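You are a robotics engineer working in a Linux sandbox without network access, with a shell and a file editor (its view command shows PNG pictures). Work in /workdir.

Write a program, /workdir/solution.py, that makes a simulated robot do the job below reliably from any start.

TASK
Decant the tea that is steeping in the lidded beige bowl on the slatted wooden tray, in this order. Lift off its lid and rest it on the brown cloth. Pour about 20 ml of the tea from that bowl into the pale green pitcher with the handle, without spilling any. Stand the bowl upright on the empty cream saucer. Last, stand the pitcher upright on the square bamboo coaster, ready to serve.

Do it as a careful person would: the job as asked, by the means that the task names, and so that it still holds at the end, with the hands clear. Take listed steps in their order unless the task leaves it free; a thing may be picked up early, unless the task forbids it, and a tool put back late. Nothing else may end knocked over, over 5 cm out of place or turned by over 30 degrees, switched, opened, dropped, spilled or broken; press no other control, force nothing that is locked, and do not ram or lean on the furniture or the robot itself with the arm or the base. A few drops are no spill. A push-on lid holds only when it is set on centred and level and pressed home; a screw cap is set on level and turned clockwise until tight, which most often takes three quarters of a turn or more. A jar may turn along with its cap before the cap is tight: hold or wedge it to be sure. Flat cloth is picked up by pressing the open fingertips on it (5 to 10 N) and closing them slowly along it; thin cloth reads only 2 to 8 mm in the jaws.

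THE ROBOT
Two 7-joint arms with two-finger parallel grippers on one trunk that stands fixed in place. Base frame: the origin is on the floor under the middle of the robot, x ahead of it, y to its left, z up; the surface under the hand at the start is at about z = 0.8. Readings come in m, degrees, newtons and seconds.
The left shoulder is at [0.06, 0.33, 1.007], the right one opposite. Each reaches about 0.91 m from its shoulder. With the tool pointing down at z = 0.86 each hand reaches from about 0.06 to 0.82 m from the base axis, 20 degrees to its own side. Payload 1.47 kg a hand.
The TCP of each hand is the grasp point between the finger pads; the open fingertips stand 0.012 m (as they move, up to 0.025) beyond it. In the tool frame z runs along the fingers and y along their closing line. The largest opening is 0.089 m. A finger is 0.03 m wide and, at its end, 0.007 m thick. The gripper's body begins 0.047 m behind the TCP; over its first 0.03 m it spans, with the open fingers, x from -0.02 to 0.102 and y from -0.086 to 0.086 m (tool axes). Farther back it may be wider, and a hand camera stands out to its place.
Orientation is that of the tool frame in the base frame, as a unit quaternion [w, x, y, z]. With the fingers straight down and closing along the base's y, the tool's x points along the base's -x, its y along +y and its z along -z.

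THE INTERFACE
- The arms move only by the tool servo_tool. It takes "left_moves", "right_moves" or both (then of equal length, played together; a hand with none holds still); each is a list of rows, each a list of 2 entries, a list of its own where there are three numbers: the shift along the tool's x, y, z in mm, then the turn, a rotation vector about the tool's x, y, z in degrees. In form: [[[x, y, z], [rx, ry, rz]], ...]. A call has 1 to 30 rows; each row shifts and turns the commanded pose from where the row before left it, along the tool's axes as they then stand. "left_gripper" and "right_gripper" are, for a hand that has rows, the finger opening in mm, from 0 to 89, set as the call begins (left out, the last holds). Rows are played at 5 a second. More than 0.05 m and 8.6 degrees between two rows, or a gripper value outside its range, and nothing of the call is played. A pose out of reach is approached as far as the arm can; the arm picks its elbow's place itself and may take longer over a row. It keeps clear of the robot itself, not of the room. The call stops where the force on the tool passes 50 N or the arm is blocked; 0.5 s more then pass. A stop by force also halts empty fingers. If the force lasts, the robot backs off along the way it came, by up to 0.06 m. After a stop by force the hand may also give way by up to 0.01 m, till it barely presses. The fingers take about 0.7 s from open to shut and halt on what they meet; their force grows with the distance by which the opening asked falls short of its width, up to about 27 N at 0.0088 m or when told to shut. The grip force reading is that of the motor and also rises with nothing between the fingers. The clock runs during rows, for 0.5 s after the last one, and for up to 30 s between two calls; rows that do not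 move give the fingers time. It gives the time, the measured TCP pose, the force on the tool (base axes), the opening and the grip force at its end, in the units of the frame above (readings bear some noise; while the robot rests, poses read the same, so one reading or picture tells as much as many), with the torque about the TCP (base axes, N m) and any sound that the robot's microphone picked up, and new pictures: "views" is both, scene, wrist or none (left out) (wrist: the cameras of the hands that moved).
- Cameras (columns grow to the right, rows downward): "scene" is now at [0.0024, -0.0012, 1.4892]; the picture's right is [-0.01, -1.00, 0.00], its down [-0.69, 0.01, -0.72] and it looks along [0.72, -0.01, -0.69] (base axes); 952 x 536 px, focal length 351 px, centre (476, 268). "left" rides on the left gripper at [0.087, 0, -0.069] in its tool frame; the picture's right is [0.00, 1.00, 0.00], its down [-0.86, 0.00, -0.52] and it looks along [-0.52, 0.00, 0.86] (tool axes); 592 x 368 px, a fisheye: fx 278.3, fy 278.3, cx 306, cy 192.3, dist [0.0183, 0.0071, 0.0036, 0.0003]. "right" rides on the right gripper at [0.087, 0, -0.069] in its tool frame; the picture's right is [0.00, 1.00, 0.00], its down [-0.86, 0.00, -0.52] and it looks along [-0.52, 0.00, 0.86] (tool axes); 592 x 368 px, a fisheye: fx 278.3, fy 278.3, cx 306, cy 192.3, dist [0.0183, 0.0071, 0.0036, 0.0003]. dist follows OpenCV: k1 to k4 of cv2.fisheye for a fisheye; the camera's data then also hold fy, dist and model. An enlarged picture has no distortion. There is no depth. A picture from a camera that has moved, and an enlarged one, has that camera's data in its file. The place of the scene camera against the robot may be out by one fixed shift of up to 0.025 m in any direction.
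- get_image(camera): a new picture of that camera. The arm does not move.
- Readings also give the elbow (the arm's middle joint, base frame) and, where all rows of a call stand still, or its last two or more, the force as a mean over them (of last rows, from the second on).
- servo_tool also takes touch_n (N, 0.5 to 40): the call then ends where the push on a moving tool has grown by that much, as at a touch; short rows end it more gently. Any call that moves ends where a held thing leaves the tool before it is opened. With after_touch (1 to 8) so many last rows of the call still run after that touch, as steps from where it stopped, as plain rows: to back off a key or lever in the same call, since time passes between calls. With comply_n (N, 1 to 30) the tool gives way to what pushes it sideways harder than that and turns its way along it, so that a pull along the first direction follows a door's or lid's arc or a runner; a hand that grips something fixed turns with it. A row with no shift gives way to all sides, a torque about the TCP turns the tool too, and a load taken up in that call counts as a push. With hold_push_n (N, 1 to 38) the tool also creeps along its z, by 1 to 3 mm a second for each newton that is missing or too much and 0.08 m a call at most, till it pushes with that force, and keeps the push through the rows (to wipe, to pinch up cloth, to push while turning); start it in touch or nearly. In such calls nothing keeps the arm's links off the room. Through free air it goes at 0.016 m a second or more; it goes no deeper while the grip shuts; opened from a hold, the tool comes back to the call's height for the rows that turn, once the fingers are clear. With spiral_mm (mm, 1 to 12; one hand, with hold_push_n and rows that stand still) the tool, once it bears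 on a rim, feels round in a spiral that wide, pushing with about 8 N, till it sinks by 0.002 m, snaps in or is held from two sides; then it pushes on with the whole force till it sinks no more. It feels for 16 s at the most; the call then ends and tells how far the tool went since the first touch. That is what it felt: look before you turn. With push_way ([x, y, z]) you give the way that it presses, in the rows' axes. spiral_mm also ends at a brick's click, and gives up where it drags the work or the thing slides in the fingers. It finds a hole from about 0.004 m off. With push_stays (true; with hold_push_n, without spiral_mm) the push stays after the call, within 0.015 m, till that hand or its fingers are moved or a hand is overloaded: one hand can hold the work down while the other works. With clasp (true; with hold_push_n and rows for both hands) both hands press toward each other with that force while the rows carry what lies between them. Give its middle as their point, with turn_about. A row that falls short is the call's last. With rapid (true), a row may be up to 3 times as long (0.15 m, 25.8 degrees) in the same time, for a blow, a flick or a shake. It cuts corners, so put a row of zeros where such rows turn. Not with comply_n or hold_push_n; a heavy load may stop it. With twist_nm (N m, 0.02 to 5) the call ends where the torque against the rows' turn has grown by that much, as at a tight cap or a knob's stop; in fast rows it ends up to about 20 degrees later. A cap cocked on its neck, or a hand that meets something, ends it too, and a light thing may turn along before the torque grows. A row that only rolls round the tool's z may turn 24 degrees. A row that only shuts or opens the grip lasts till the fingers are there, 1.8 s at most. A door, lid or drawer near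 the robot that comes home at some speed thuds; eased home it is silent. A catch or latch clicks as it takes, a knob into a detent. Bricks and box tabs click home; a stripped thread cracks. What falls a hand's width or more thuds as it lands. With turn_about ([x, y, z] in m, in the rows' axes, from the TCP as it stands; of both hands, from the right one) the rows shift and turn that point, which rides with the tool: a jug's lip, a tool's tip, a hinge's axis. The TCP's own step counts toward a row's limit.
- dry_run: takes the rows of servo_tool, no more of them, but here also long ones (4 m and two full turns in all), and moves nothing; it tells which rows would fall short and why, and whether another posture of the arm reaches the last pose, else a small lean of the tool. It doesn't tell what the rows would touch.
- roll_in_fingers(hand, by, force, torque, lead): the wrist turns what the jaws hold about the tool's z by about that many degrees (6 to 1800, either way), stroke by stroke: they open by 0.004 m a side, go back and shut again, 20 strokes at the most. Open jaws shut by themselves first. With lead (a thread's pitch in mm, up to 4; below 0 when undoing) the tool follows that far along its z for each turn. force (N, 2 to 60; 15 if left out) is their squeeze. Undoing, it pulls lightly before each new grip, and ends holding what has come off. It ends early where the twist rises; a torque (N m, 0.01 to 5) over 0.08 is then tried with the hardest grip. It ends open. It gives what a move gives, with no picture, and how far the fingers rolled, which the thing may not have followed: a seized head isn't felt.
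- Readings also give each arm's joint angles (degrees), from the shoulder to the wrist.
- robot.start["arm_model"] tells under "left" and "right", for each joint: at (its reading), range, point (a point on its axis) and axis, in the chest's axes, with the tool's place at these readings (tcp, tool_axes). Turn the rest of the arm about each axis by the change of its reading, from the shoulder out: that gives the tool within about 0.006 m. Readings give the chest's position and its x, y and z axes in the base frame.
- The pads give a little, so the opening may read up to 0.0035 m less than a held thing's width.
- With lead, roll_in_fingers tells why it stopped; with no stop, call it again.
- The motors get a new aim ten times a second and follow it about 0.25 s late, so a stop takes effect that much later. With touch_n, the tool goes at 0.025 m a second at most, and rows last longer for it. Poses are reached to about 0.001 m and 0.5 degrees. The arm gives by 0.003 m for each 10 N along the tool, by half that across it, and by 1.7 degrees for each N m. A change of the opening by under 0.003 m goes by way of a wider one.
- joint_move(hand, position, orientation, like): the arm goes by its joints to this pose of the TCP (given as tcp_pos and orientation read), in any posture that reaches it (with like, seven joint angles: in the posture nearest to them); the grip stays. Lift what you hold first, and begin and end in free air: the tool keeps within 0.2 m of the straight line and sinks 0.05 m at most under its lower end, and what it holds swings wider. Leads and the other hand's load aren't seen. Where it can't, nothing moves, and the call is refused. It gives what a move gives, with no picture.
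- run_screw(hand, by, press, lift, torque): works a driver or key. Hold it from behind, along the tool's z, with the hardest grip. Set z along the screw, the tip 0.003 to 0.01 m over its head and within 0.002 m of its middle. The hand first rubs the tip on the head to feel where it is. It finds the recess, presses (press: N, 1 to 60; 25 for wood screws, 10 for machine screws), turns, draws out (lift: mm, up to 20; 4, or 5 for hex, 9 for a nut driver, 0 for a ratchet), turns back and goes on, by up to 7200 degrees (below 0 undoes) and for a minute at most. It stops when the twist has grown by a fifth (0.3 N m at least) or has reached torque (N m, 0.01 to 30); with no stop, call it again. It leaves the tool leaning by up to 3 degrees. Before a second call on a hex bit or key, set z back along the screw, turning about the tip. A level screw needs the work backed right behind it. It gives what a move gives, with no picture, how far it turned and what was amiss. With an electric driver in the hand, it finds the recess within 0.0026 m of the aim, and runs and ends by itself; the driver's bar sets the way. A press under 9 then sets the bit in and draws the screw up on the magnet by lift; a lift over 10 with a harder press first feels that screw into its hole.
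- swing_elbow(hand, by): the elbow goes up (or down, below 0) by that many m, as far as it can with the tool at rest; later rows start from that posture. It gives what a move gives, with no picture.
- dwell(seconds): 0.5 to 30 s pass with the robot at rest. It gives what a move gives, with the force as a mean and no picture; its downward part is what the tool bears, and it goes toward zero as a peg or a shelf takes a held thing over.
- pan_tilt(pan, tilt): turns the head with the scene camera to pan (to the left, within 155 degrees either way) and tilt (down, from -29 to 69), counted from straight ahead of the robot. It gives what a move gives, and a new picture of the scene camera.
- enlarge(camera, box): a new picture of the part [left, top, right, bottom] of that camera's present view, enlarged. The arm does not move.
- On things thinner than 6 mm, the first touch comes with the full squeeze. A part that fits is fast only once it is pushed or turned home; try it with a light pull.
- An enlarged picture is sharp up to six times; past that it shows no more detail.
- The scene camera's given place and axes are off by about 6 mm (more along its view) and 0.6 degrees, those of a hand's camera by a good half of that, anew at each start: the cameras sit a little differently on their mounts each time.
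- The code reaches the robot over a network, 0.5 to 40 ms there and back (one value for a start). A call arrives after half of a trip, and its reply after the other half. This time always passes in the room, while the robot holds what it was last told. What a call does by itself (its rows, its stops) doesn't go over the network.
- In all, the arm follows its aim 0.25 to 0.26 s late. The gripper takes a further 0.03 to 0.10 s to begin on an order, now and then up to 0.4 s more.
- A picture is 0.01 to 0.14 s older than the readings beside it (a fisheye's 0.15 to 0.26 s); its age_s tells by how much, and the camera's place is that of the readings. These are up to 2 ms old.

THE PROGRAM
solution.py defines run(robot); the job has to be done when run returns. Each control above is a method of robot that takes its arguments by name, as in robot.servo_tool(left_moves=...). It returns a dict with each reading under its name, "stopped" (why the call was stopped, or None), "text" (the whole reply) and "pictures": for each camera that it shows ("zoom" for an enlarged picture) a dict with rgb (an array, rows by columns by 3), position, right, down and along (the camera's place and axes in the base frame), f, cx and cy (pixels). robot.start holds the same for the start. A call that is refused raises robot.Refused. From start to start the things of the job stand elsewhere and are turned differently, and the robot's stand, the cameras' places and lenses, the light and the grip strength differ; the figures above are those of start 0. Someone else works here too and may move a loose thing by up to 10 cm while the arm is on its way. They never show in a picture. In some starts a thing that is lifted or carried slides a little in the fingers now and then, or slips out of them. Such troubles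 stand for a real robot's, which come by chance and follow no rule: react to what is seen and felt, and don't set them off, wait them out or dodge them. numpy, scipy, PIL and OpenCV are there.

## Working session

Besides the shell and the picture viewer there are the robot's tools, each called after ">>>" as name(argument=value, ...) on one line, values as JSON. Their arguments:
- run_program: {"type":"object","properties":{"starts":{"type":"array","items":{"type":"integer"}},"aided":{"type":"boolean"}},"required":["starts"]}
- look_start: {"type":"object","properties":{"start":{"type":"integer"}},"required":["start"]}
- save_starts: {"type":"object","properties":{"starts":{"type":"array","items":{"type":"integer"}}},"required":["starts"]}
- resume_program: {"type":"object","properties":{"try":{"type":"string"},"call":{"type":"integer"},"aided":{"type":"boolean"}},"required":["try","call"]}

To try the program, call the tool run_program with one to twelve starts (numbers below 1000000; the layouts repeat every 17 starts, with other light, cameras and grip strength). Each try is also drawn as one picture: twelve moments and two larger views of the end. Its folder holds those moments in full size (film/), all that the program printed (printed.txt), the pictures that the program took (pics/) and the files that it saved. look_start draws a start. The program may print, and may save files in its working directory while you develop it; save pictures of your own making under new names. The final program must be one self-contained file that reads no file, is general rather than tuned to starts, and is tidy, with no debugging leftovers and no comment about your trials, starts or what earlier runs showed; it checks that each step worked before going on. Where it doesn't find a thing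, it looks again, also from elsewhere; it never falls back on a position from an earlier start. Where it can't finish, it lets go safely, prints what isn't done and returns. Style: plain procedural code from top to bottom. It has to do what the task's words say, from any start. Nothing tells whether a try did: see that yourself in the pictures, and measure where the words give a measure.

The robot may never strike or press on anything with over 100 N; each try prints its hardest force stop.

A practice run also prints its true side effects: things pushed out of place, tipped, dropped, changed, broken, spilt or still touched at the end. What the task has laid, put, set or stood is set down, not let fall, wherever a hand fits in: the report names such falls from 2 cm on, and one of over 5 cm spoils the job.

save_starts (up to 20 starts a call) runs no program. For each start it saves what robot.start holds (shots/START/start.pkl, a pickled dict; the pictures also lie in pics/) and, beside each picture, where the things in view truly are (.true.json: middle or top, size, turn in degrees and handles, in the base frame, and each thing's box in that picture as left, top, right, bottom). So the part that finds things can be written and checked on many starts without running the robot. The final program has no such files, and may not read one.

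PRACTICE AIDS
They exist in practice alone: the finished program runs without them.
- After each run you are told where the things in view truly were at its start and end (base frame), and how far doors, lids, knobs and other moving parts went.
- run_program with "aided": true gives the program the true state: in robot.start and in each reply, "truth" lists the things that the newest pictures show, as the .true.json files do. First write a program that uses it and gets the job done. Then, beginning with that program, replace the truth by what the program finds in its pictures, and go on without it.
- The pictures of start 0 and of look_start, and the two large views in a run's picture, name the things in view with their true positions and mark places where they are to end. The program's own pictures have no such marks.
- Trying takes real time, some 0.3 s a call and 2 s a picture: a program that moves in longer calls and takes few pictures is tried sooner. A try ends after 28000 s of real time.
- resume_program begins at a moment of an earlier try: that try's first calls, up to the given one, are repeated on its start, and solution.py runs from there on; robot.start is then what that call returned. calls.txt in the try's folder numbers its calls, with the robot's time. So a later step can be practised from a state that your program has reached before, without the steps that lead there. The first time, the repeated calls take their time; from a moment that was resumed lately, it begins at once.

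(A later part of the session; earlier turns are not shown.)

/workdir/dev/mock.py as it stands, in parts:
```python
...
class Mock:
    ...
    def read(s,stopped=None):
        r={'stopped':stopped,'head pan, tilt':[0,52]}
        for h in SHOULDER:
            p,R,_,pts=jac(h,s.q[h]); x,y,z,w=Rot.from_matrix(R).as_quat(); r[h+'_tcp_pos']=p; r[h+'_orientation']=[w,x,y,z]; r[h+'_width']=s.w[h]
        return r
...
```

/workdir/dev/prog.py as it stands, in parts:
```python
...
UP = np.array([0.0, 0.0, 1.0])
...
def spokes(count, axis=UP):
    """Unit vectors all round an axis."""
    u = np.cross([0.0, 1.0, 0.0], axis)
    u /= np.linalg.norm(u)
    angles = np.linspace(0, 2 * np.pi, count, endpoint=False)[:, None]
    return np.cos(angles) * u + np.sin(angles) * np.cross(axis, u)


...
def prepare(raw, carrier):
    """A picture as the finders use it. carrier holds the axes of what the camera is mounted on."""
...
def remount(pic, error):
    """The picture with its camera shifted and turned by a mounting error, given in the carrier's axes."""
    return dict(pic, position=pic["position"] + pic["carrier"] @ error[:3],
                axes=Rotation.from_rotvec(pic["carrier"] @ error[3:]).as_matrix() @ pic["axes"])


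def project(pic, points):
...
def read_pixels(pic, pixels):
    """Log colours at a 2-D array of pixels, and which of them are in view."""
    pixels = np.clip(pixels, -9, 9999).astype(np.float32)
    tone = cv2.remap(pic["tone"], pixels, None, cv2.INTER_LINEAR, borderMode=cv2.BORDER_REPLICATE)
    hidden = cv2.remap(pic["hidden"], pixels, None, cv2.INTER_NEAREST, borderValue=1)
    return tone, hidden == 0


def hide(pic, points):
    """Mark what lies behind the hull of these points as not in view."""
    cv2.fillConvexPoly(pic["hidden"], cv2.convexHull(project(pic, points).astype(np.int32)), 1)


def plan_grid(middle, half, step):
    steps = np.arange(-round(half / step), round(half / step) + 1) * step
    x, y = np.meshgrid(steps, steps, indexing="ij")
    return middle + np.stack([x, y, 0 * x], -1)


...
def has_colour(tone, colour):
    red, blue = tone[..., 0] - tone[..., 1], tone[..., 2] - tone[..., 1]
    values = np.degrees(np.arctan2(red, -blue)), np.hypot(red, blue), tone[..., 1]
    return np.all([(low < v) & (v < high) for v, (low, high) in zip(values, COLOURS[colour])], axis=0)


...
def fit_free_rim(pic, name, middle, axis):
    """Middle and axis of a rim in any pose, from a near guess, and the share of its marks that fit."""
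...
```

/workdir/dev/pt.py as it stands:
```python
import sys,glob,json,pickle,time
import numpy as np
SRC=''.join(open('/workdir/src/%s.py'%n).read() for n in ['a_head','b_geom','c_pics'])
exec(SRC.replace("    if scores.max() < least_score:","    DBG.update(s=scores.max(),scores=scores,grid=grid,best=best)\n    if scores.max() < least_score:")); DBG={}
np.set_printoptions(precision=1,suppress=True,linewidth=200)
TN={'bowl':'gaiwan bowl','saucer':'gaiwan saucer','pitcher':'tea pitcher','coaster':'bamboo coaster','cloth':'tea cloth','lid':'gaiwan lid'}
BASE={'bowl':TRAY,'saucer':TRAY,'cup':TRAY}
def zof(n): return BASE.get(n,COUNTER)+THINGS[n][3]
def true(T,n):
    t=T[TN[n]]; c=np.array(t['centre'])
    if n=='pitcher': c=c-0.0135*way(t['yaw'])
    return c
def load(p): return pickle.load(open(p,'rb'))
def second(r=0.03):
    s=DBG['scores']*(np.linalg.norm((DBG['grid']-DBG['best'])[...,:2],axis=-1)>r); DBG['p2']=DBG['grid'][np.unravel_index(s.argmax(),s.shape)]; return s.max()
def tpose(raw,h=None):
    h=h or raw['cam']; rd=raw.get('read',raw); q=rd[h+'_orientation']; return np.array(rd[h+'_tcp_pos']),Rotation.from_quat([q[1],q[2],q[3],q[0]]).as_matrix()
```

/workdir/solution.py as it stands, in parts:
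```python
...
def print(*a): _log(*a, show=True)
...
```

```bash
cd /workdir; for r in 012 013 014 015; do echo == $r; grep -A1 " pour " runs/${r}_start0/log.txt | cut -c1-150; grep -n "'pour'" runs/${r}_start0/solution.py | cut -c1-250; done; cat dev/t7.py | head -40; python3 dev/vol.py
```

```text
== 012
75.2 pour r [ 0.38  -0.174  0.927] err [ 0.7 -0.7 -0.4] 0.2 [-26, -35, 43, 149, 43, 58, -80] [-0.02, -0.05, -1.18] 0.0738 24.9 
      held gaiwan bowl [ 5.  0. 13.] 52 -82.0
86:    play(robot,h,seq(np.r_[np.linspace(32,40,5),np.arange(41,top,1 if top<60 else 3),[top]*hold]),tag='pour'); snap(robot,h,'pour')
== 013
75.8 pour r [ 0.396 -0.13   0.96 ] err [-0.5 -0.7  0.4] 0.2 [-76, -35, 104, 104, 6, 96, -49] [-0.24, -0.1, -1.21] 0.0742 24.0 
78.1 pour r [ 0.396 -0.13   0.96 ] err [-0.5 -0.8  0.4] 0.2 [-76, -35, 104, 104, 6, 96, -49] [0.07, 0.02, -1.16] 0.0742 24.4 
82.1 back r [ 0.378 -0.18   0.928] err [0.2 0.  0.5] 0.3 [-15, -35, 25, 158, 59, 53, -99] [0.16, 0.21, -0.81] 0.0742 24.4 
86:    play(robot,h,seq(np.r_[np.linspace(32,40,5),np.arange(41,top,1 if top<60 else 3),[top]*hold]),tag='pour'); snap(robot,h,'pour')
== 014
75.8 pour r [ 0.381 -0.172  0.93 ] err [ 0.1 -0.7 -0.1] 0.3 [-28, -35, 46, 146, 38, 60, -76] [0.06, -0.02, -1.03] 0.0741 24.2 
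76.7 pour r [ 0.381 -0.172  0.93 ] err [ 0.1 -0.7 -0.1] 0.3 [-28, -35, 46, 146, 38, 60, -76] [0.15, 0.05, -1.07] 0.0741 24.8 
79.3 back r [ 0.378 -0.18   0.928] err [ 0.2 -0.6  0.3] 0.5 [-18, -36, 28, 158, 60, 55, -100] [-0.01, -0.08, -1.3] 0.0741 24.8 
86:    play(robot,h,seq(np.r_[np.linspace(32,40,5),np.arange(41,top,1 if top<60 else 3),[top]*hold]),tag='pour'); snap(robot,h,'pour')
== 015
74.4 pour r [ 0.38  -0.176  0.926] err [-0.2 -0.6  0. ] 0.5 [-23, -35, 39, 152, 46, 56, -85] [0.04, -0.02, -1.17] 0.0741 24.3 
76.9 back r [ 0.378 -0.18   0.928] err [-0.1 -0.4  0.3] 0.5 [-19, -36, 29, 158, 61, 56, -100] [-0.06, 0.27, -1.06] 0.0741 24.5 
86:    play(robot,h,seq(np.r_[np.linspace(32,40,5),np.arange(41,top,1 if top<60 else 3),[top]*hold]),tag='pour'); snap(robot,h,'pour')
exec(open('/workdir/dev/pt.py').read())
out=[]
fs=[f for k in('nearpit','_near.','ready','overpit.','beforepit','pitdone','park_right') for f in glob.glob('runs/*/*'+k+'*pkl')]+[f'shots/{s}' for s in list(range(17))+list(range(100,120))]
for f in fs:
    if f.startswith('shots'):
        raws=[]
        for c in('left','right'):
            T={t['name']:t for t in json.load(open(f'{f}/pics/000_{c}.true.json'))['things']}
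            if 'tea pitcher' in T: raws.append(dict(load(f+'/start.pkl')['pictures'][c],truth=T))
        raws=raws[:1]
    else: raws=[load(f)]
    for raw in raws:
        if 'truth' not in raw or raw.get('model')!='fisheye' or 'tea pitcher' not in raw['truth']: continue
        pic=prepare(raw); P=at_height(true(raw['truth'],'pitcher'),0.8725); u=project(pic,P)
        if not(30<u[0]<560 and 20<u[1]<350): continue
        g=plan_grid(P,0.075,0.00075); im=cv2.remap(raw['rgb'],project(pic,g).astype(np.float32),None,cv2.INTER_CUBIC)[::-1,::-1].copy()
        cv2.putText(im,f[-22:-4] if f[0]=='r' else f,(2,12),0,0.4,(255,255,0)); cv2.circle(im,(100,100),1,(255,0,0),-1); out.append(im)
out=out[:54]
while len(out)%9: out.append(out[0]*0)
cv2.imwrite('dev/m.png',np.vstack([np.hstack(out[i:i+9]) for i in range(0,len(out),9)])[:,:,::-1])
a V0 [np.float64(29.3), np.float64(33.0), np.float64(35.0)]
0 35:46.6 39:36.7 42:29.9 45:23.8 49:16.8 52:12.6 54:10.3 57:7.3 60:4.8 65:2.2
0.5 35:48.5 39:38.4 42:31.5 45:25.3 49:18.1 52:13.8 54:11.4 57:8.3 60:5.6 65:2.8
1 35:50.4 39:40.2 42:33.2 45:26.8 49:19.4 52:15.0 54:12.6 57:9.3 60:6.5 65:3.5
2 35:54.3 39:43.9 42:36.7 45:30.1 49:22.3 52:17.6 54:15.0 57:11.5 60:8.5 65:5.1
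3 35:58.3 39:47.7 42:40.3 45:33.5 49:25.3 52:20.4 54:17.6 57:13.9 60:10.6 65:6.9
b V0 [np.float64(32.3), np.float64(36.0), np.float64(38.0)]
0 35:49.5 39:39.3 42:32.3 45:25.8 49:18.3 52:13.8 54:11.3 57:8.0 60:5.3 65:2.4
0.5 35:51.4 39:41.1 42:33.9 45:27.3 49:19.6 52:15.0 54:12.4 57:9.0 60:6.1 65:3.0
1 35:53.3 39:42.9 42:35.7 45:28.9 49:21.1 52:16.3 54:13.6 57:10.1 60:7.0 65:3.7
2 35:57.3 39:46.7 42:39.2 45:32.3 49:24.0 52:19.0 54:16.2 57:12.4 60:9.1 65:5.4
3 35:61.3 39:50.5 42:42.9 45:35.8 49:27.2 52:21.9 54:18.9 57:14.9 60:11.3 65:7.3
```

```bash
cd /workdir; for r in 012 013 014 015; do grep -n "top *[,=]\|hold *=" runs/${r}_start0/solution.py | cut -c1-200; python3 -c "
import pickle,glob
for f in glob.glob('runs/${r}_start0/*_pour.pkl'):
    z=pickle.load(open(f,'rb')); print(f,z['truth']['gaiwan bowl'])
"; done; grep -n "held bowl" runs/017_start34/log.txt | sed -n 8,32p | tr '\n' ';'; cat dev/t6.py | head -60
```

```text
81:def pour(robot,top,hold=12):
86:    play(robot,h,seq(np.r_[np.linspace(32,40,5),np.arange(41,top,1 if top<60 else 3),[top]*hold]),tag='pour'); snap(robot,h,'pour')
87:    play(robot,h,seq(np.r_[np.linspace(top,32,8 if top<60 else 15),[32]*2]),tag='back')
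runs/012_start0/09_pour.pkl {'name': 'gaiwan bowl', 'centre': [0.384, -0.167, 0.915], 'size': [0.092, 0.092, 0.057], 'yaw': -82.0, 'tilt': 52, 'foot_top_z': [0.852, 0.978]}
81:def pour(robot,top,hold=12):
86:    play(robot,h,seq(np.r_[np.linspace(32,40,5),np.arange(41,top,1 if top<60 else 3),[top]*hold]),tag='pour'); snap(robot,h,'pour')
87:    play(robot,h,seq(np.r_[np.linspace(top,32,8 if top<60 else 15),[32]*2]),tag='back')
81:def pour(robot,top,hold=12):
86:    play(robot,h,seq(np.r_[np.linspace(32,40,5),np.arange(41,top,1 if top<60 else 3),[top]*hold]),tag='pour'); snap(robot,h,'pour')
87:    play(robot,h,seq(np.r_[np.linspace(top,32,8 if top<60 else 15),[32]*2]),tag='back')
81:def pour(robot,top,hold=12):
86:    play(robot,h,seq(np.r_[np.linspace(32,40,5),np.arange(41,top,1 if top<60 else 3),[top]*hold]),tag='pour'); snap(robot,h,'pour')
87:    play(robot,h,seq(np.r_[np.linspace(top,32,8 if top<60 else 15),[32]*2]),tag='back')
97:88.8      held bowl [54.0, -7.0, 89.0] 32 -48.0;99:88.8      held bowl [4.0, -1.0, 14.0] 32 -48.0;105:92.0      held bowl [1.0, 3.0, 15.0] 44 -45.0;107:92.0      held bowl [4.0, 0.0, 14.0] 44 -45.0;112:94.2      held bowl [8.0, -2.0, 15.0] 50 -42.0;114:94.2      held bowl [4.0, 0.0, 13.0] 50 -42.0;119:98.1      held bowl [5.0, 1.0, 13.0] 52 -41.0;120:98.1      held bowl [4.0, 0.0, 14.0] 52 -41.0;124:101.0      held bowl [-1.0, -1.0, 8.0] 32 -49.0;127:103.9      held bowl [-28.0, 1.0, -64.0] 1 -51.0;130:105.2      held bowl [4.0, 0.0, 14.0] 1 -51.0;132:105.2      held bowl [4.0, 0.0, 13.0] 1 -51.0;137:107.9      held bowl [-18.0, 0.0, 18.0] 26 -50.0;139:107.9      held bowl [4.0, 0.0, 13.0] 26 -50.0;145:110.3      held bowl [47.0, -2.0, 84.0] 33 -48.0;147:110.3      held bowl [4.0, 0.0, 14.0] 33 -48.0;153:114.6      held bowl [2.0, 2.0, 15.0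] 49 -43.0;155:114.6      held bowl [4.0, 0.0, 14.0] 49 -43.0;160:116.6      held bowl [8.0, -2.0, 15.0] 55 -39.0;162:116.6      held bowl [4.0, 0.0, 14.0] 55 -39.0;167:120.5      held bowl [8.0, 2.0, 11.0] 58 -38.0;169:120.5      held bowl [4.0, 0.0, 14.0] 58 -38.0;174:123.3      held bowl [-3.0, -1.0, 15.0] 32 -49.0;177:126.2      held bowl [-27.0, 2.0, -66.0] 1 -52.0;180:127.5      held bowl [5.0, 0.0, 14.0] 1 -52.0;exec(open('/workdir/dev/pt.py').read())
MO={'010_start23':np.r_[np.array([-0.4,2.1,-1.1])/1000,np.radians([-0.1,0.3,-0.2])]}
CA=np.column_stack([[0,1,0],[-0.856,0,-0.517],[-0.517,0,0.856]])
MO={k:np.r_[CA@v[:3],CA@v[3:]] for k,v in MO.items()}; MO['012_start0']=np.load('dev/cal0.npy')[:6]
def GREY(run):
    g=glob.glob('runs/'+run+'/*park_right.pkl')
    return counter_grey(prepare(load(g[0]),np.eye(3))) if g else counter_grey(prepare(load('shots/0/start.pkl')['pictures']['right'],np.eye(3)))
for run in ['010_start23','009_start5','012_start0']:
    d='runs/'+run; sc=load((glob.glob(d+'/01_scene.pkl')+glob.glob(d+'/01_s.pkl'))[0]); pic=prepare(sc,np.eye(3)); pic['tone']-=counter_grey(pic); tray=tray_outline(pic)
    for key,name,z in [('nearpit','pitcher',0),('_near.','pitcher',0),('ready','pitcher',0),('overpit.','pitcher',0),('beforepit','pitcher',0),('pitdone','pitcher',0.004),('nearsaucer','saucer',0),('overbowl','saucer',0),('overbowl','bowl',0),('beforebowl','bowl',0),('overbowl','cup',0),('bowldone','bowl',0.004),('nearcoaster','coaster',0),('overcoaster','coaster',0),('pitheld','coaster',0),('overcloth','cloth',0),('liddone','lid',0.004)]:
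      for f in glob.glob(d+'/*'+key+'*pkl'):
        raw=load(f)
        if raw['cam']=='scene': continue
        p,R=tpose(raw); pic=remount(prepare(raw,R),MO.get(run,np.zeros(6))*(raw['cam']=='right')); T=raw['truth']
        g=glob.glob(d+'/*park_%s.pkl'%raw['cam']); pic['tone']-=counter_grey(prepare(load(g[0]),R)) if g else GREY(run)
        w=raw['read'][raw['cam']+'_width']/2
        for s in (-1,1):
            hide(pic,p+np.array([[x,s*(w+y),z_] for x in(-.017,.017) for y,z_ in ((0,.022),(.012,.022),(0,-.047),(.04,-.047))])@R.T)
        if key in('nearpit','_near.','ready','nearsaucer'):
            t=T['gaiwan bowl']; a=Rotation.from_rotvec(R[:,1]*np.radians(t['tilt'])*-1).apply(UP); a=a if (a@R[:,2])>UP@R[:,2] else Rotation.from_rotvec(R[:,1]*np.radians(t['tilt'])).apply(UP)
            m,ax,q=fit_free_rim(dict(pic,hidden=pic['hidden']*0),'bowl',p+R@[0.034,0,0.002],R@tool_axes(0,24).T@UP)
            print('     held',(m-(t['centre']+0.0275*a))*1000,'tilt %.1f true %d side %.1f'%(np.degrees(np.arccos(ax[2])),t['tilt'],np.degrees(ax@R[:,1])),round(q,2))
            hide(pic,m+0.049*spokes(24,ax))
        if 'coaster' in key or key=='pitheld':
            hide(pic,np.vstack([p-R[:,2]*0.014+0.042*spokes(24),p+R[:,2]*0.03+0.043*spokes(24)]))
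        if key=='overcloth': hide(pic,p-UP*0.04+0.042*spokes(24))
        tr=at_height(true(T,'bowl')+[-0.039,0.065,0] if name=='cup' else true(T,name),zof(name)+z)
        t0=time.time(); q=find(pic,name,tr+[0.02,0.02,0],0.13 if name!='cup' else 0.06,tray)
        print(run,f.split('/')[-1][:-4],name,None if q is None else (q-tr)[:2]*1000,'%.2f/%.2f'%(DBG['s'],second(0.02)),'%.2fs'%(time.time()-t0))
print('top views')
for f in glob.glob('runs/010_start[123][863]/*pit.pkl')+glob.glob('runs/010_start[123][863]/*ready.pkl'):
    raw=load(f); p,R=tpose(raw); pic=prepare(raw,R); pic['tone']-=counter_grey(prepare(load(f[:17]+'02_park_right.pkl'),R)); T=raw['truth']; tr=at_height(true(T,'pitcher'),0.873)
    q=find(pic,'pitcher',tr+[0.02,0.02,0],0.13,tray*0)
    if q is not None: print(f,(q-tr)[:2]*1000,round(DBG['s'],2),handle_heading(pic,q),T['tea pitcher']['yaw']%360,'off %.0f'%(apart(pic['position'],q)*1000))
print('tea')
for f,V in [('012_start0/*bowlheldz',35),('012_start0/*nearz',35),('015_start0/*pouredz',21),('012_start0/*pouredz',17),('013_start0/*pouredz',13),('014_start0/*pouredz',11),('009_start5/*pouredz','?'),('010_start23/*bowlheldz','35'),('010_start23/*pouredz','?'),('012_start0/*bowlheld',35),('015_start0/*poured',21),('012_start0/*poured',17),('014_start0/*poured',11),('009_start5/*bowlheld','35')]:
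    raw=load(glob.glob('runs/'+f+'.pkl')[0]); p,R=tpose(raw); pic=remount(prepare(raw,R),MO.get(f.split('/')[0],MO['012_start0']*('start0' in f))); pic['tone']-=GREY(f.split('/')[0])
    m,ax,q=fit_free_rim(pic,'bowl',p+R@[0.034,0,0.002],R@tool_axes(0,24).T@UP)
    print(f,V,tea_volume(pic,m,ax),R.T@(m-p)*1000,'tilt %.1f side %.1f'%(np.degrees(ax@np.cross(R[:,1],UP)),np.degrees(ax@R[:,1])),raw['truth'].get('gaiwan bowl',{}).get('tilt'),round(q,2))
    e=[]
    for dx,dz in ((10,0),(-10,0),(0,10),(0,-10),(8,8),(-8,8),(8,-8)):
        m2,ax2,q2=fit_free_rim(pic,'bowl',m+R@[dx/1000,0,dz/1000],Rotation.from_rotvec(R[:,1]*np.radians(dz)).apply(ax)); e.append('%.1f/%.2f'%(np.linalg.norm(m2-m)*1000,q2))
    print('        contrast %.3f median %.3f'%(DBG['c'].max(),np.median(DBG['c'])),*e)Traceback (most recent call last):
  File "<string>", line 4, in <module>
    z=pickle.load(open(f,'rb')); print(f,z['truth']['gaiwan bowl'])
                                         ~~~~~~~~~~^^^^^^^^^^^^^^^
KeyError: 'gaiwan bowl'
Traceback (most recent call last):
  File "<string>", line 4, in <module>
    z=pickle.load(open(f,'rb')); print(f,z['truth']['gaiwan bowl'])
                                         ~~~~~~~~~~^^^^^^^^^^^^^^^
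KeyError: 'gaiwan bowl'
Traceback (most recent call last):
  File "<string>", line 4, in <module>
    z=pickle.load(open(f,'rb')); print(f,z['truth']['gaiwan bowl'])
                                         ~~~~~~~~~~^^^^^^^^^^^^^^^
KeyError: 'gaiwan bowl'
```

```bash
cd /workdir; python3 - <<'E'
import pickle,cv2,numpy as np,glob
ims=[]
for n in (16,17,18,19,22,23,24,25):
    z=pickle.load(open(glob.glob('runs/017_start34/%02d_*.pkl'%n)[0],'rb')); im=cv2.imdecode(z['rgb'],1)[...,::-1][40:368,150:460]
    im=cv2.resize(im,None,fx=1.2,fy=1.2,interpolation=cv2.INTER_CUBIC).copy(); cv2.putText(im,'%d tilt %s'%(n,z['truth']['gaiwan bowl']['tilt']),(4,14),0,0.5,(0,255,255),1); ims.append(im)
cv2.imwrite('dev/m.png',np.vstack([np.hstack(ims[:4]),np.hstack(ims[4:])]))
E
```

```text
(no output)
```

View /workdir/dev/m.png

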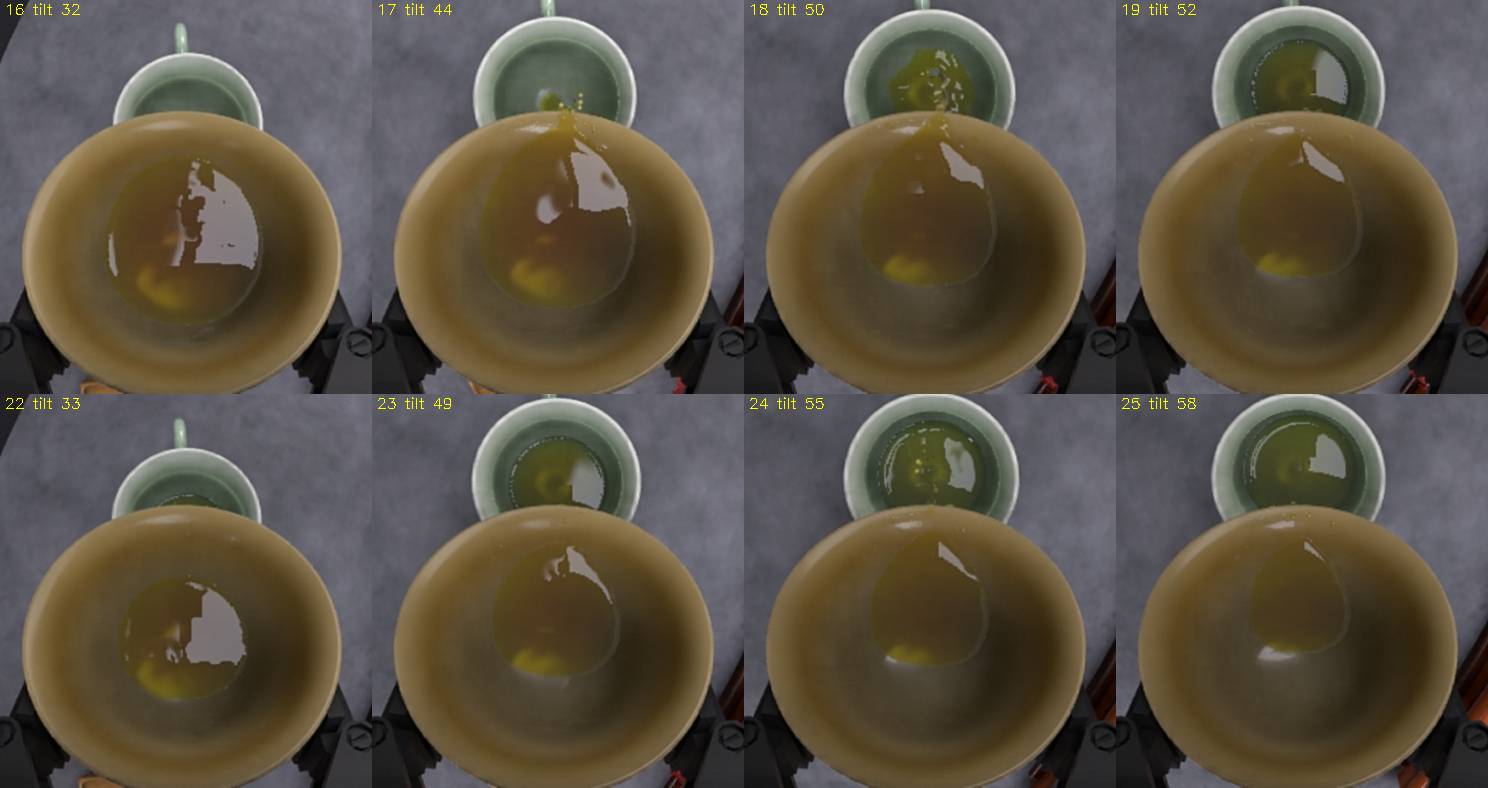

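```bash
cd /workdir; grep -v "held\|SLID" runs/017_start35/log.txt | cut -c1-200 | awk '$1>283 && $1<310'; cat >> dev/pt.py <<'E'

def lp(f):
    "logged picture -> pic, raw"
    z=load(f); z['rgb']=cv2.imdecode(z['rgb'],1); job=z['job']; cam=z['cam']
    p,R=(None,np.eye(3)) if cam=='scene' else tpose(z)
    pic=remount(prepare(z,R),job['mount'][cam]); pic['tone']-=job['grey'].get(cam,0)
    if cam!='scene':
        w=z['read'][cam+'_width']/2
        for s in (-1,1): hide(pic,p+np.array([[x,s*(w+y),z_] for x in(-.017,.017) for y,z_ in ((0,.022),(.012,.022),(0,-.047),(.04,-.047))])@R.T)
    return pic,z
E
cat > dev/t8.py <<'E'
exec(open('/workdir/dev/pt.py').read())
for f in sorted(glob.glob('runs/017_start3*/*.pkl')):
    pic,z=lp(f)
    if z['cam']=='scene' or z['job']['load']['right'] or 'look' in f or 'pitcher' in f: continue
    t=z['truth']['gaiwan bowl']; rim=np.array(t['centre'])+[0,0,0.0275]
    m,a,q=fit_free_rim(pic,'bowl',rim,UP); d=rim-pic['position']
    print(f,'view %.0f'%np.degrees(np.arcsin(-d[2]/np.linalg.norm(d))),(m-rim)*1000,'tilt %.1f'%np.degrees(np.arccos(a[2])),round(q,2))
E
python3 dev/t8.py
```

```text
283.5 stand_bowl/lift_bowl/shift r [760.2, -167.3, 965.0] [-24.0, 43.0, 34.0, 84.0, 56.0, 48.0, -108.0] [-0.1, -0.2, 0.0] 0.0736 20.5  
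283.5    picture 48 stand_bowl/lift_bowl/picture right
283.5    follow True [-19.7, 0.6, 26.1] tilt 1.7 side -1.6 err [-0.4, 1.1, -0.7]
285.7 stand_bowl r [657.5, -181.5, 964.8] [-35.0, 29.0, 38.0, 105.0, 62.0, 55.0, -117.0] [-0.2, -0.1, -1.0] 0.0736 21.2  
288.2 stand_bowl/sight r [661.5, -165.0, 969.8] [-17.0, 24.0, 27.0, 96.0, 28.0, 53.0, -82.0] [0.6, -0.6, -0.8] 0.0736 20.6  
288.2    picture 49 stand_bowl/sight/picture right
288.2    follow True [-19.3, 0.6, 26.4] tilt 29.4 side -1.6 err [-0.4, 0.7, -1.5]
288.2    find saucer [708.5, -29.7, 863.0] score 0.70 err [-62.5, 125.3]
291.2 stand_bowl r [704.3, -45.6, 966.6] [-20.0, 40.0, 42.0, 92.0, 54.0, 39.0, -104.0] [-0.7, 0.5, -1.7] 0.0736 20.7  
293.5 stand_bowl/set_down r [703.9, -43.7, 906.7] [-20.0, 47.0, 43.0, 92.0, 56.0, 36.0, -112.0] [-0.3, -0.3, -1.4] 0.0736 21.1  
293.5    picture 50 stand_bowl/set_down/picture right
293.5    follow True [-19.3, 0.9, 26.0] tilt 0.5 side -1.7 err [-0.1, 0.2, -0.9]
295.6 stand_bowl/set_down r [705.1, -43.0, 899.1] [-20.0, 48.0, 43.0, 92.0, 57.0, 36.0, -114.0] [-3.7, -1.3, 10.2] 0.0736 20.7  
295.6 stand_bowl: the right hand fell short of its aim
295.6 ===== let_go
298.3 let_go r [705.6, -43.4, 957.4] [-20.0, 42.0, 43.0, 91.0, 55.0, 39.0, -106.0] [-0.6, -0.7, -1.2] 0.0736 20.9  
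298.3 let_go: the right hand fell short of its aim
298.3 ===== let_go
299.8 let_go r [705.5, -43.5, 965.4] [-20.0, 41.0, 43.0, 91.0, 55.0, 39.0, -105.0] [0.9, 0.8, -1.7] 0.0736 20.7  
302.3 let_go r [760.9, -170.7, 966.3] [-27.0, 45.0, 38.0, 82.0, 51.0, 47.0, -103.0] [-0.4, 0.0, -0.7] 0.0736 20.8  
304.6 let_go/set_down r [759.6, -170.4, 906.8] [-27.0, 50.0, 38.0, 84.0, 52.0, 44.0, -109.0] [0.1, 0.5, -1.1] 0.0736 21.7  
304.6    picture 51 let_go/set_down/picture right
304.6    follow True [-19.3, 0.2, 26.4] tilt 0.5 side -1.3 err [-0.1, 0.4, -0.9]
306.6 let_go/set_down r [760.7, -171.7, 891.3] [-27.0, 52.0, 38.0, 83.0, 52.0, 43.0, -111.0] [-0.3, -0.3, -1.4] 0.0736 21.0  
309.4 let_go/set_down r [760.8, -171.7, 882.7] [-26.0, 53.0, 38.0, 83.0, 52.0, 43.0, -112.0] [0.4, 0.3, -0.2] 0.0736 20.1  stopped in row 11 (right hand): the force on the tool changed by as much as w
runs/017_start34/08_rest_lid.pkl view 84 [-0.4 -1.7  0.4] tilt 7.8 0.67
runs/017_start34/10_rest_lid.pkl view 17 [0. 0. 0.] tilt 0.0 0.0
runs/017_start34/11_pour_tea.pkl view 90 [1.3 0.6 0.7] tilt 5.9 0.68
runs/017_start34/12_pour_tea.pkl view 45 [-0.3  1.  -1.1] tilt 1.3 0.69
runs/017_start34/29_stand_bowl.pkl view 76 [-2.  -2.2  2.2] tilt 11.6 0.84
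runs/017_start34/30_stand_bowl.pkl view 89 [0.5 0.5 2. ] tilt 5.7 0.92
runs/017_start34/31_stand_bowl.pkl view 46 [-1.4  1.2 -0.5] tilt 1.0 0.9
runs/017_start34/37_stand_bowl.pkl view 75 [0.3 0.8 0.7] tilt 0.7 0.88
runs/017_start35/08_rest_lid.pkl view 83 [ 0.5 -0.3  0.7] tilt 1.0 0.78
runs/017_start35/10_rest_lid.pkl view 16 [0. 0. 0.] tilt 0.0 0.0
runs/017_start35/11_pour_tea.pkl view 89 [1.3 0.1 3.3] tilt 11.4 0.76
runs/017_start35/12_pour_tea.pkl view 45 [-0.4  0.7 -0.8] tilt 0.4 0.78
runs/017_start35/29_stand_bowl.pkl view 76 [-3.7 -2.2  1. ] tilt 12.4 0.79
runs/017_start35/30_stand_bowl.pkl view 89 [-0.7  0.2  0.7] tilt 4.1 0.94
runs/017_start35/31_stand_bowl.pkl view 45 [-1.1  0.4 -0.5] tilt 0.2 0.88
runs/017_start35/37_stand_bowl.pkl view 76 [-4.3 -1.   2.4] tilt 12.5 0.8
runs/017_start35/38_stand_bowl.pkl view 89 [-0.5 -0.5  1.7] tilt 2.1 0.95
runs/017_start35/39_stand_bowl.pkl view 45 [-0.6  0.3 -0.1] tilt 0.2 0.88
runs/017_start35/45_stand_bowl.pkl view 76 [-3.9 -0.8  1.6] tilt 11.1 0.78
runs/017_start35/46_stand_bowl.pkl view 89 [-1.3  1.1  2.1] tilt 3.8 0.94
runs/017_start35/47_stand_bowl.pkl view 45 [-1.   1.  -0.4] tilt 0.3 0.92
```

```bash
cd /workdir; cat > dev/t9.py <<'E'
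exec(open('/workdir/dev/pt.py').read())
out=[]
for f,c in [('017_start35/49_stand_bowl',(0.7085,-0.0297,0.863)),('017_start34/11_pour_tea',(0.64,-0.09,0.882)),('017_start35/11_pour_tea',(0.64,-0.09,0.882)),('017_start34/04_look_round',(0.64,-0.09,0.882))]:
    pic,z=lp('runs/'+f+'.pkl'); g=plan_grid(np.array(c),0.13,0.0007)
    px=project(pic,g).astype(np.float32); im=cv2.remap(z['rgb'],px,None,cv2.INTER_CUBIC); tone,seen=read_pixels(pic,px)
    m=np.zeros_like(im); m[has_colour(tone,'green')]=(0,255,0); m[has_colour(tone,'cream')]=(255,255,200); m[~seen]//=3
    out.append(np.vstack([im[::-1,::-1],m[::-1,::-1]]))
    if 'bowl' not in f:
        for cup in ((0.635,-0.112,0.882),(0.61,-0.005,0.882)):
            for r in (0.028,0.031):
                t,s=read_pixels(pic,project(pic,(np.array(cup)+r*spokes(48))[None])); t=t[s]; rd,bl=t[:,0]-t[:,1],t[:,2]-t[:,1]
                print(f,cup,r,'hue',np.percentile(np.degrees(np.arctan2(rd,-bl)),(10,50,90)),'sat',np.percentile(np.hypot(rd,bl),(10,50,90))*100,'light',np.percentile(t[:,1],(10,50,90)))
cv2.imwrite('dev/m.png',np.hstack(out)[...,::-1])
E
python3 dev/t9.py
```

```text
017_start34/11_pour_tea (0.635, -0.112, 0.882) 0.028 hue [-27.5  -7.2  16.3] sat [21.3 34.2 84.3] light [-0.2  0.2  0.3]
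017_start34/11_pour_tea (0.635, -0.112, 0.882) 0.031 hue [-29.1 -18.4  17. ] sat [15.6 24.2 56.4] light [-0.   0.2  0.4]
017_start34/11_pour_tea (0.61, -0.005, 0.882) 0.028 hue [-30.8 -26.5  21.7] sat [16.1 20.5 25.5] light [0.1 0.3 0.4]
017_start34/11_pour_tea (0.61, -0.005, 0.882) 0.031 hue [-26.  -20.5   3.1] sat [11.7 17.6 25. ] light [0.1 0.4 0.6]
017_start35/11_pour_tea (0.635, -0.112, 0.882) 0.028 hue [-20.   -6.9  15.8] sat [22.2 31.9 79.2] light [0.2 0.4 0.6]
017_start35/11_pour_tea (0.635, -0.112, 0.882) 0.031 hue [-22.8 -18.   16.4] sat [15.8 23.9 57.6] light [0.2 0.6 0.7]
017_start35/11_pour_tea (0.61, -0.005, 0.882) 0.028 hue [-27.4 -22.4  10.6] sat [16.6 19.3 25.9] light [0.4 0.6 0.7]
017_start35/11_pour_tea (0.61, -0.005, 0.882) 0.031 hue [-25.8 -22.4  -4.2] sat [12.2 17.1 23.5] light [0.5 0.7 0.8]
017_start34/04_look_round (0.635, -0.112, 0.882) 0.028 hue [-15.6  -7.9  15.4] sat [24.9 43.7 59.6] light [-0.2  0.   0.1]
017_start34/04_look_round (0.635, -0.112, 0.882) 0.031 hue [-23.8 -19.1  15.9] sat [18.7 25.5 51.3] light [-0.1  0.   0.4]
017_start34/04_look_round (0.61, -0.005, 0.882) 0.028 hue [-29.7 -24.5 -15.3] sat [17.9 23.5 26. ] light [0.1 0.2 0.4]
017_start34/04_look_round (0.61, -0.005, 0.882) 0.031 hue [-30.9 -26.9 -13.6] sat [14.3 20.9 23.9] light [0.2 0.3 0.5]
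```

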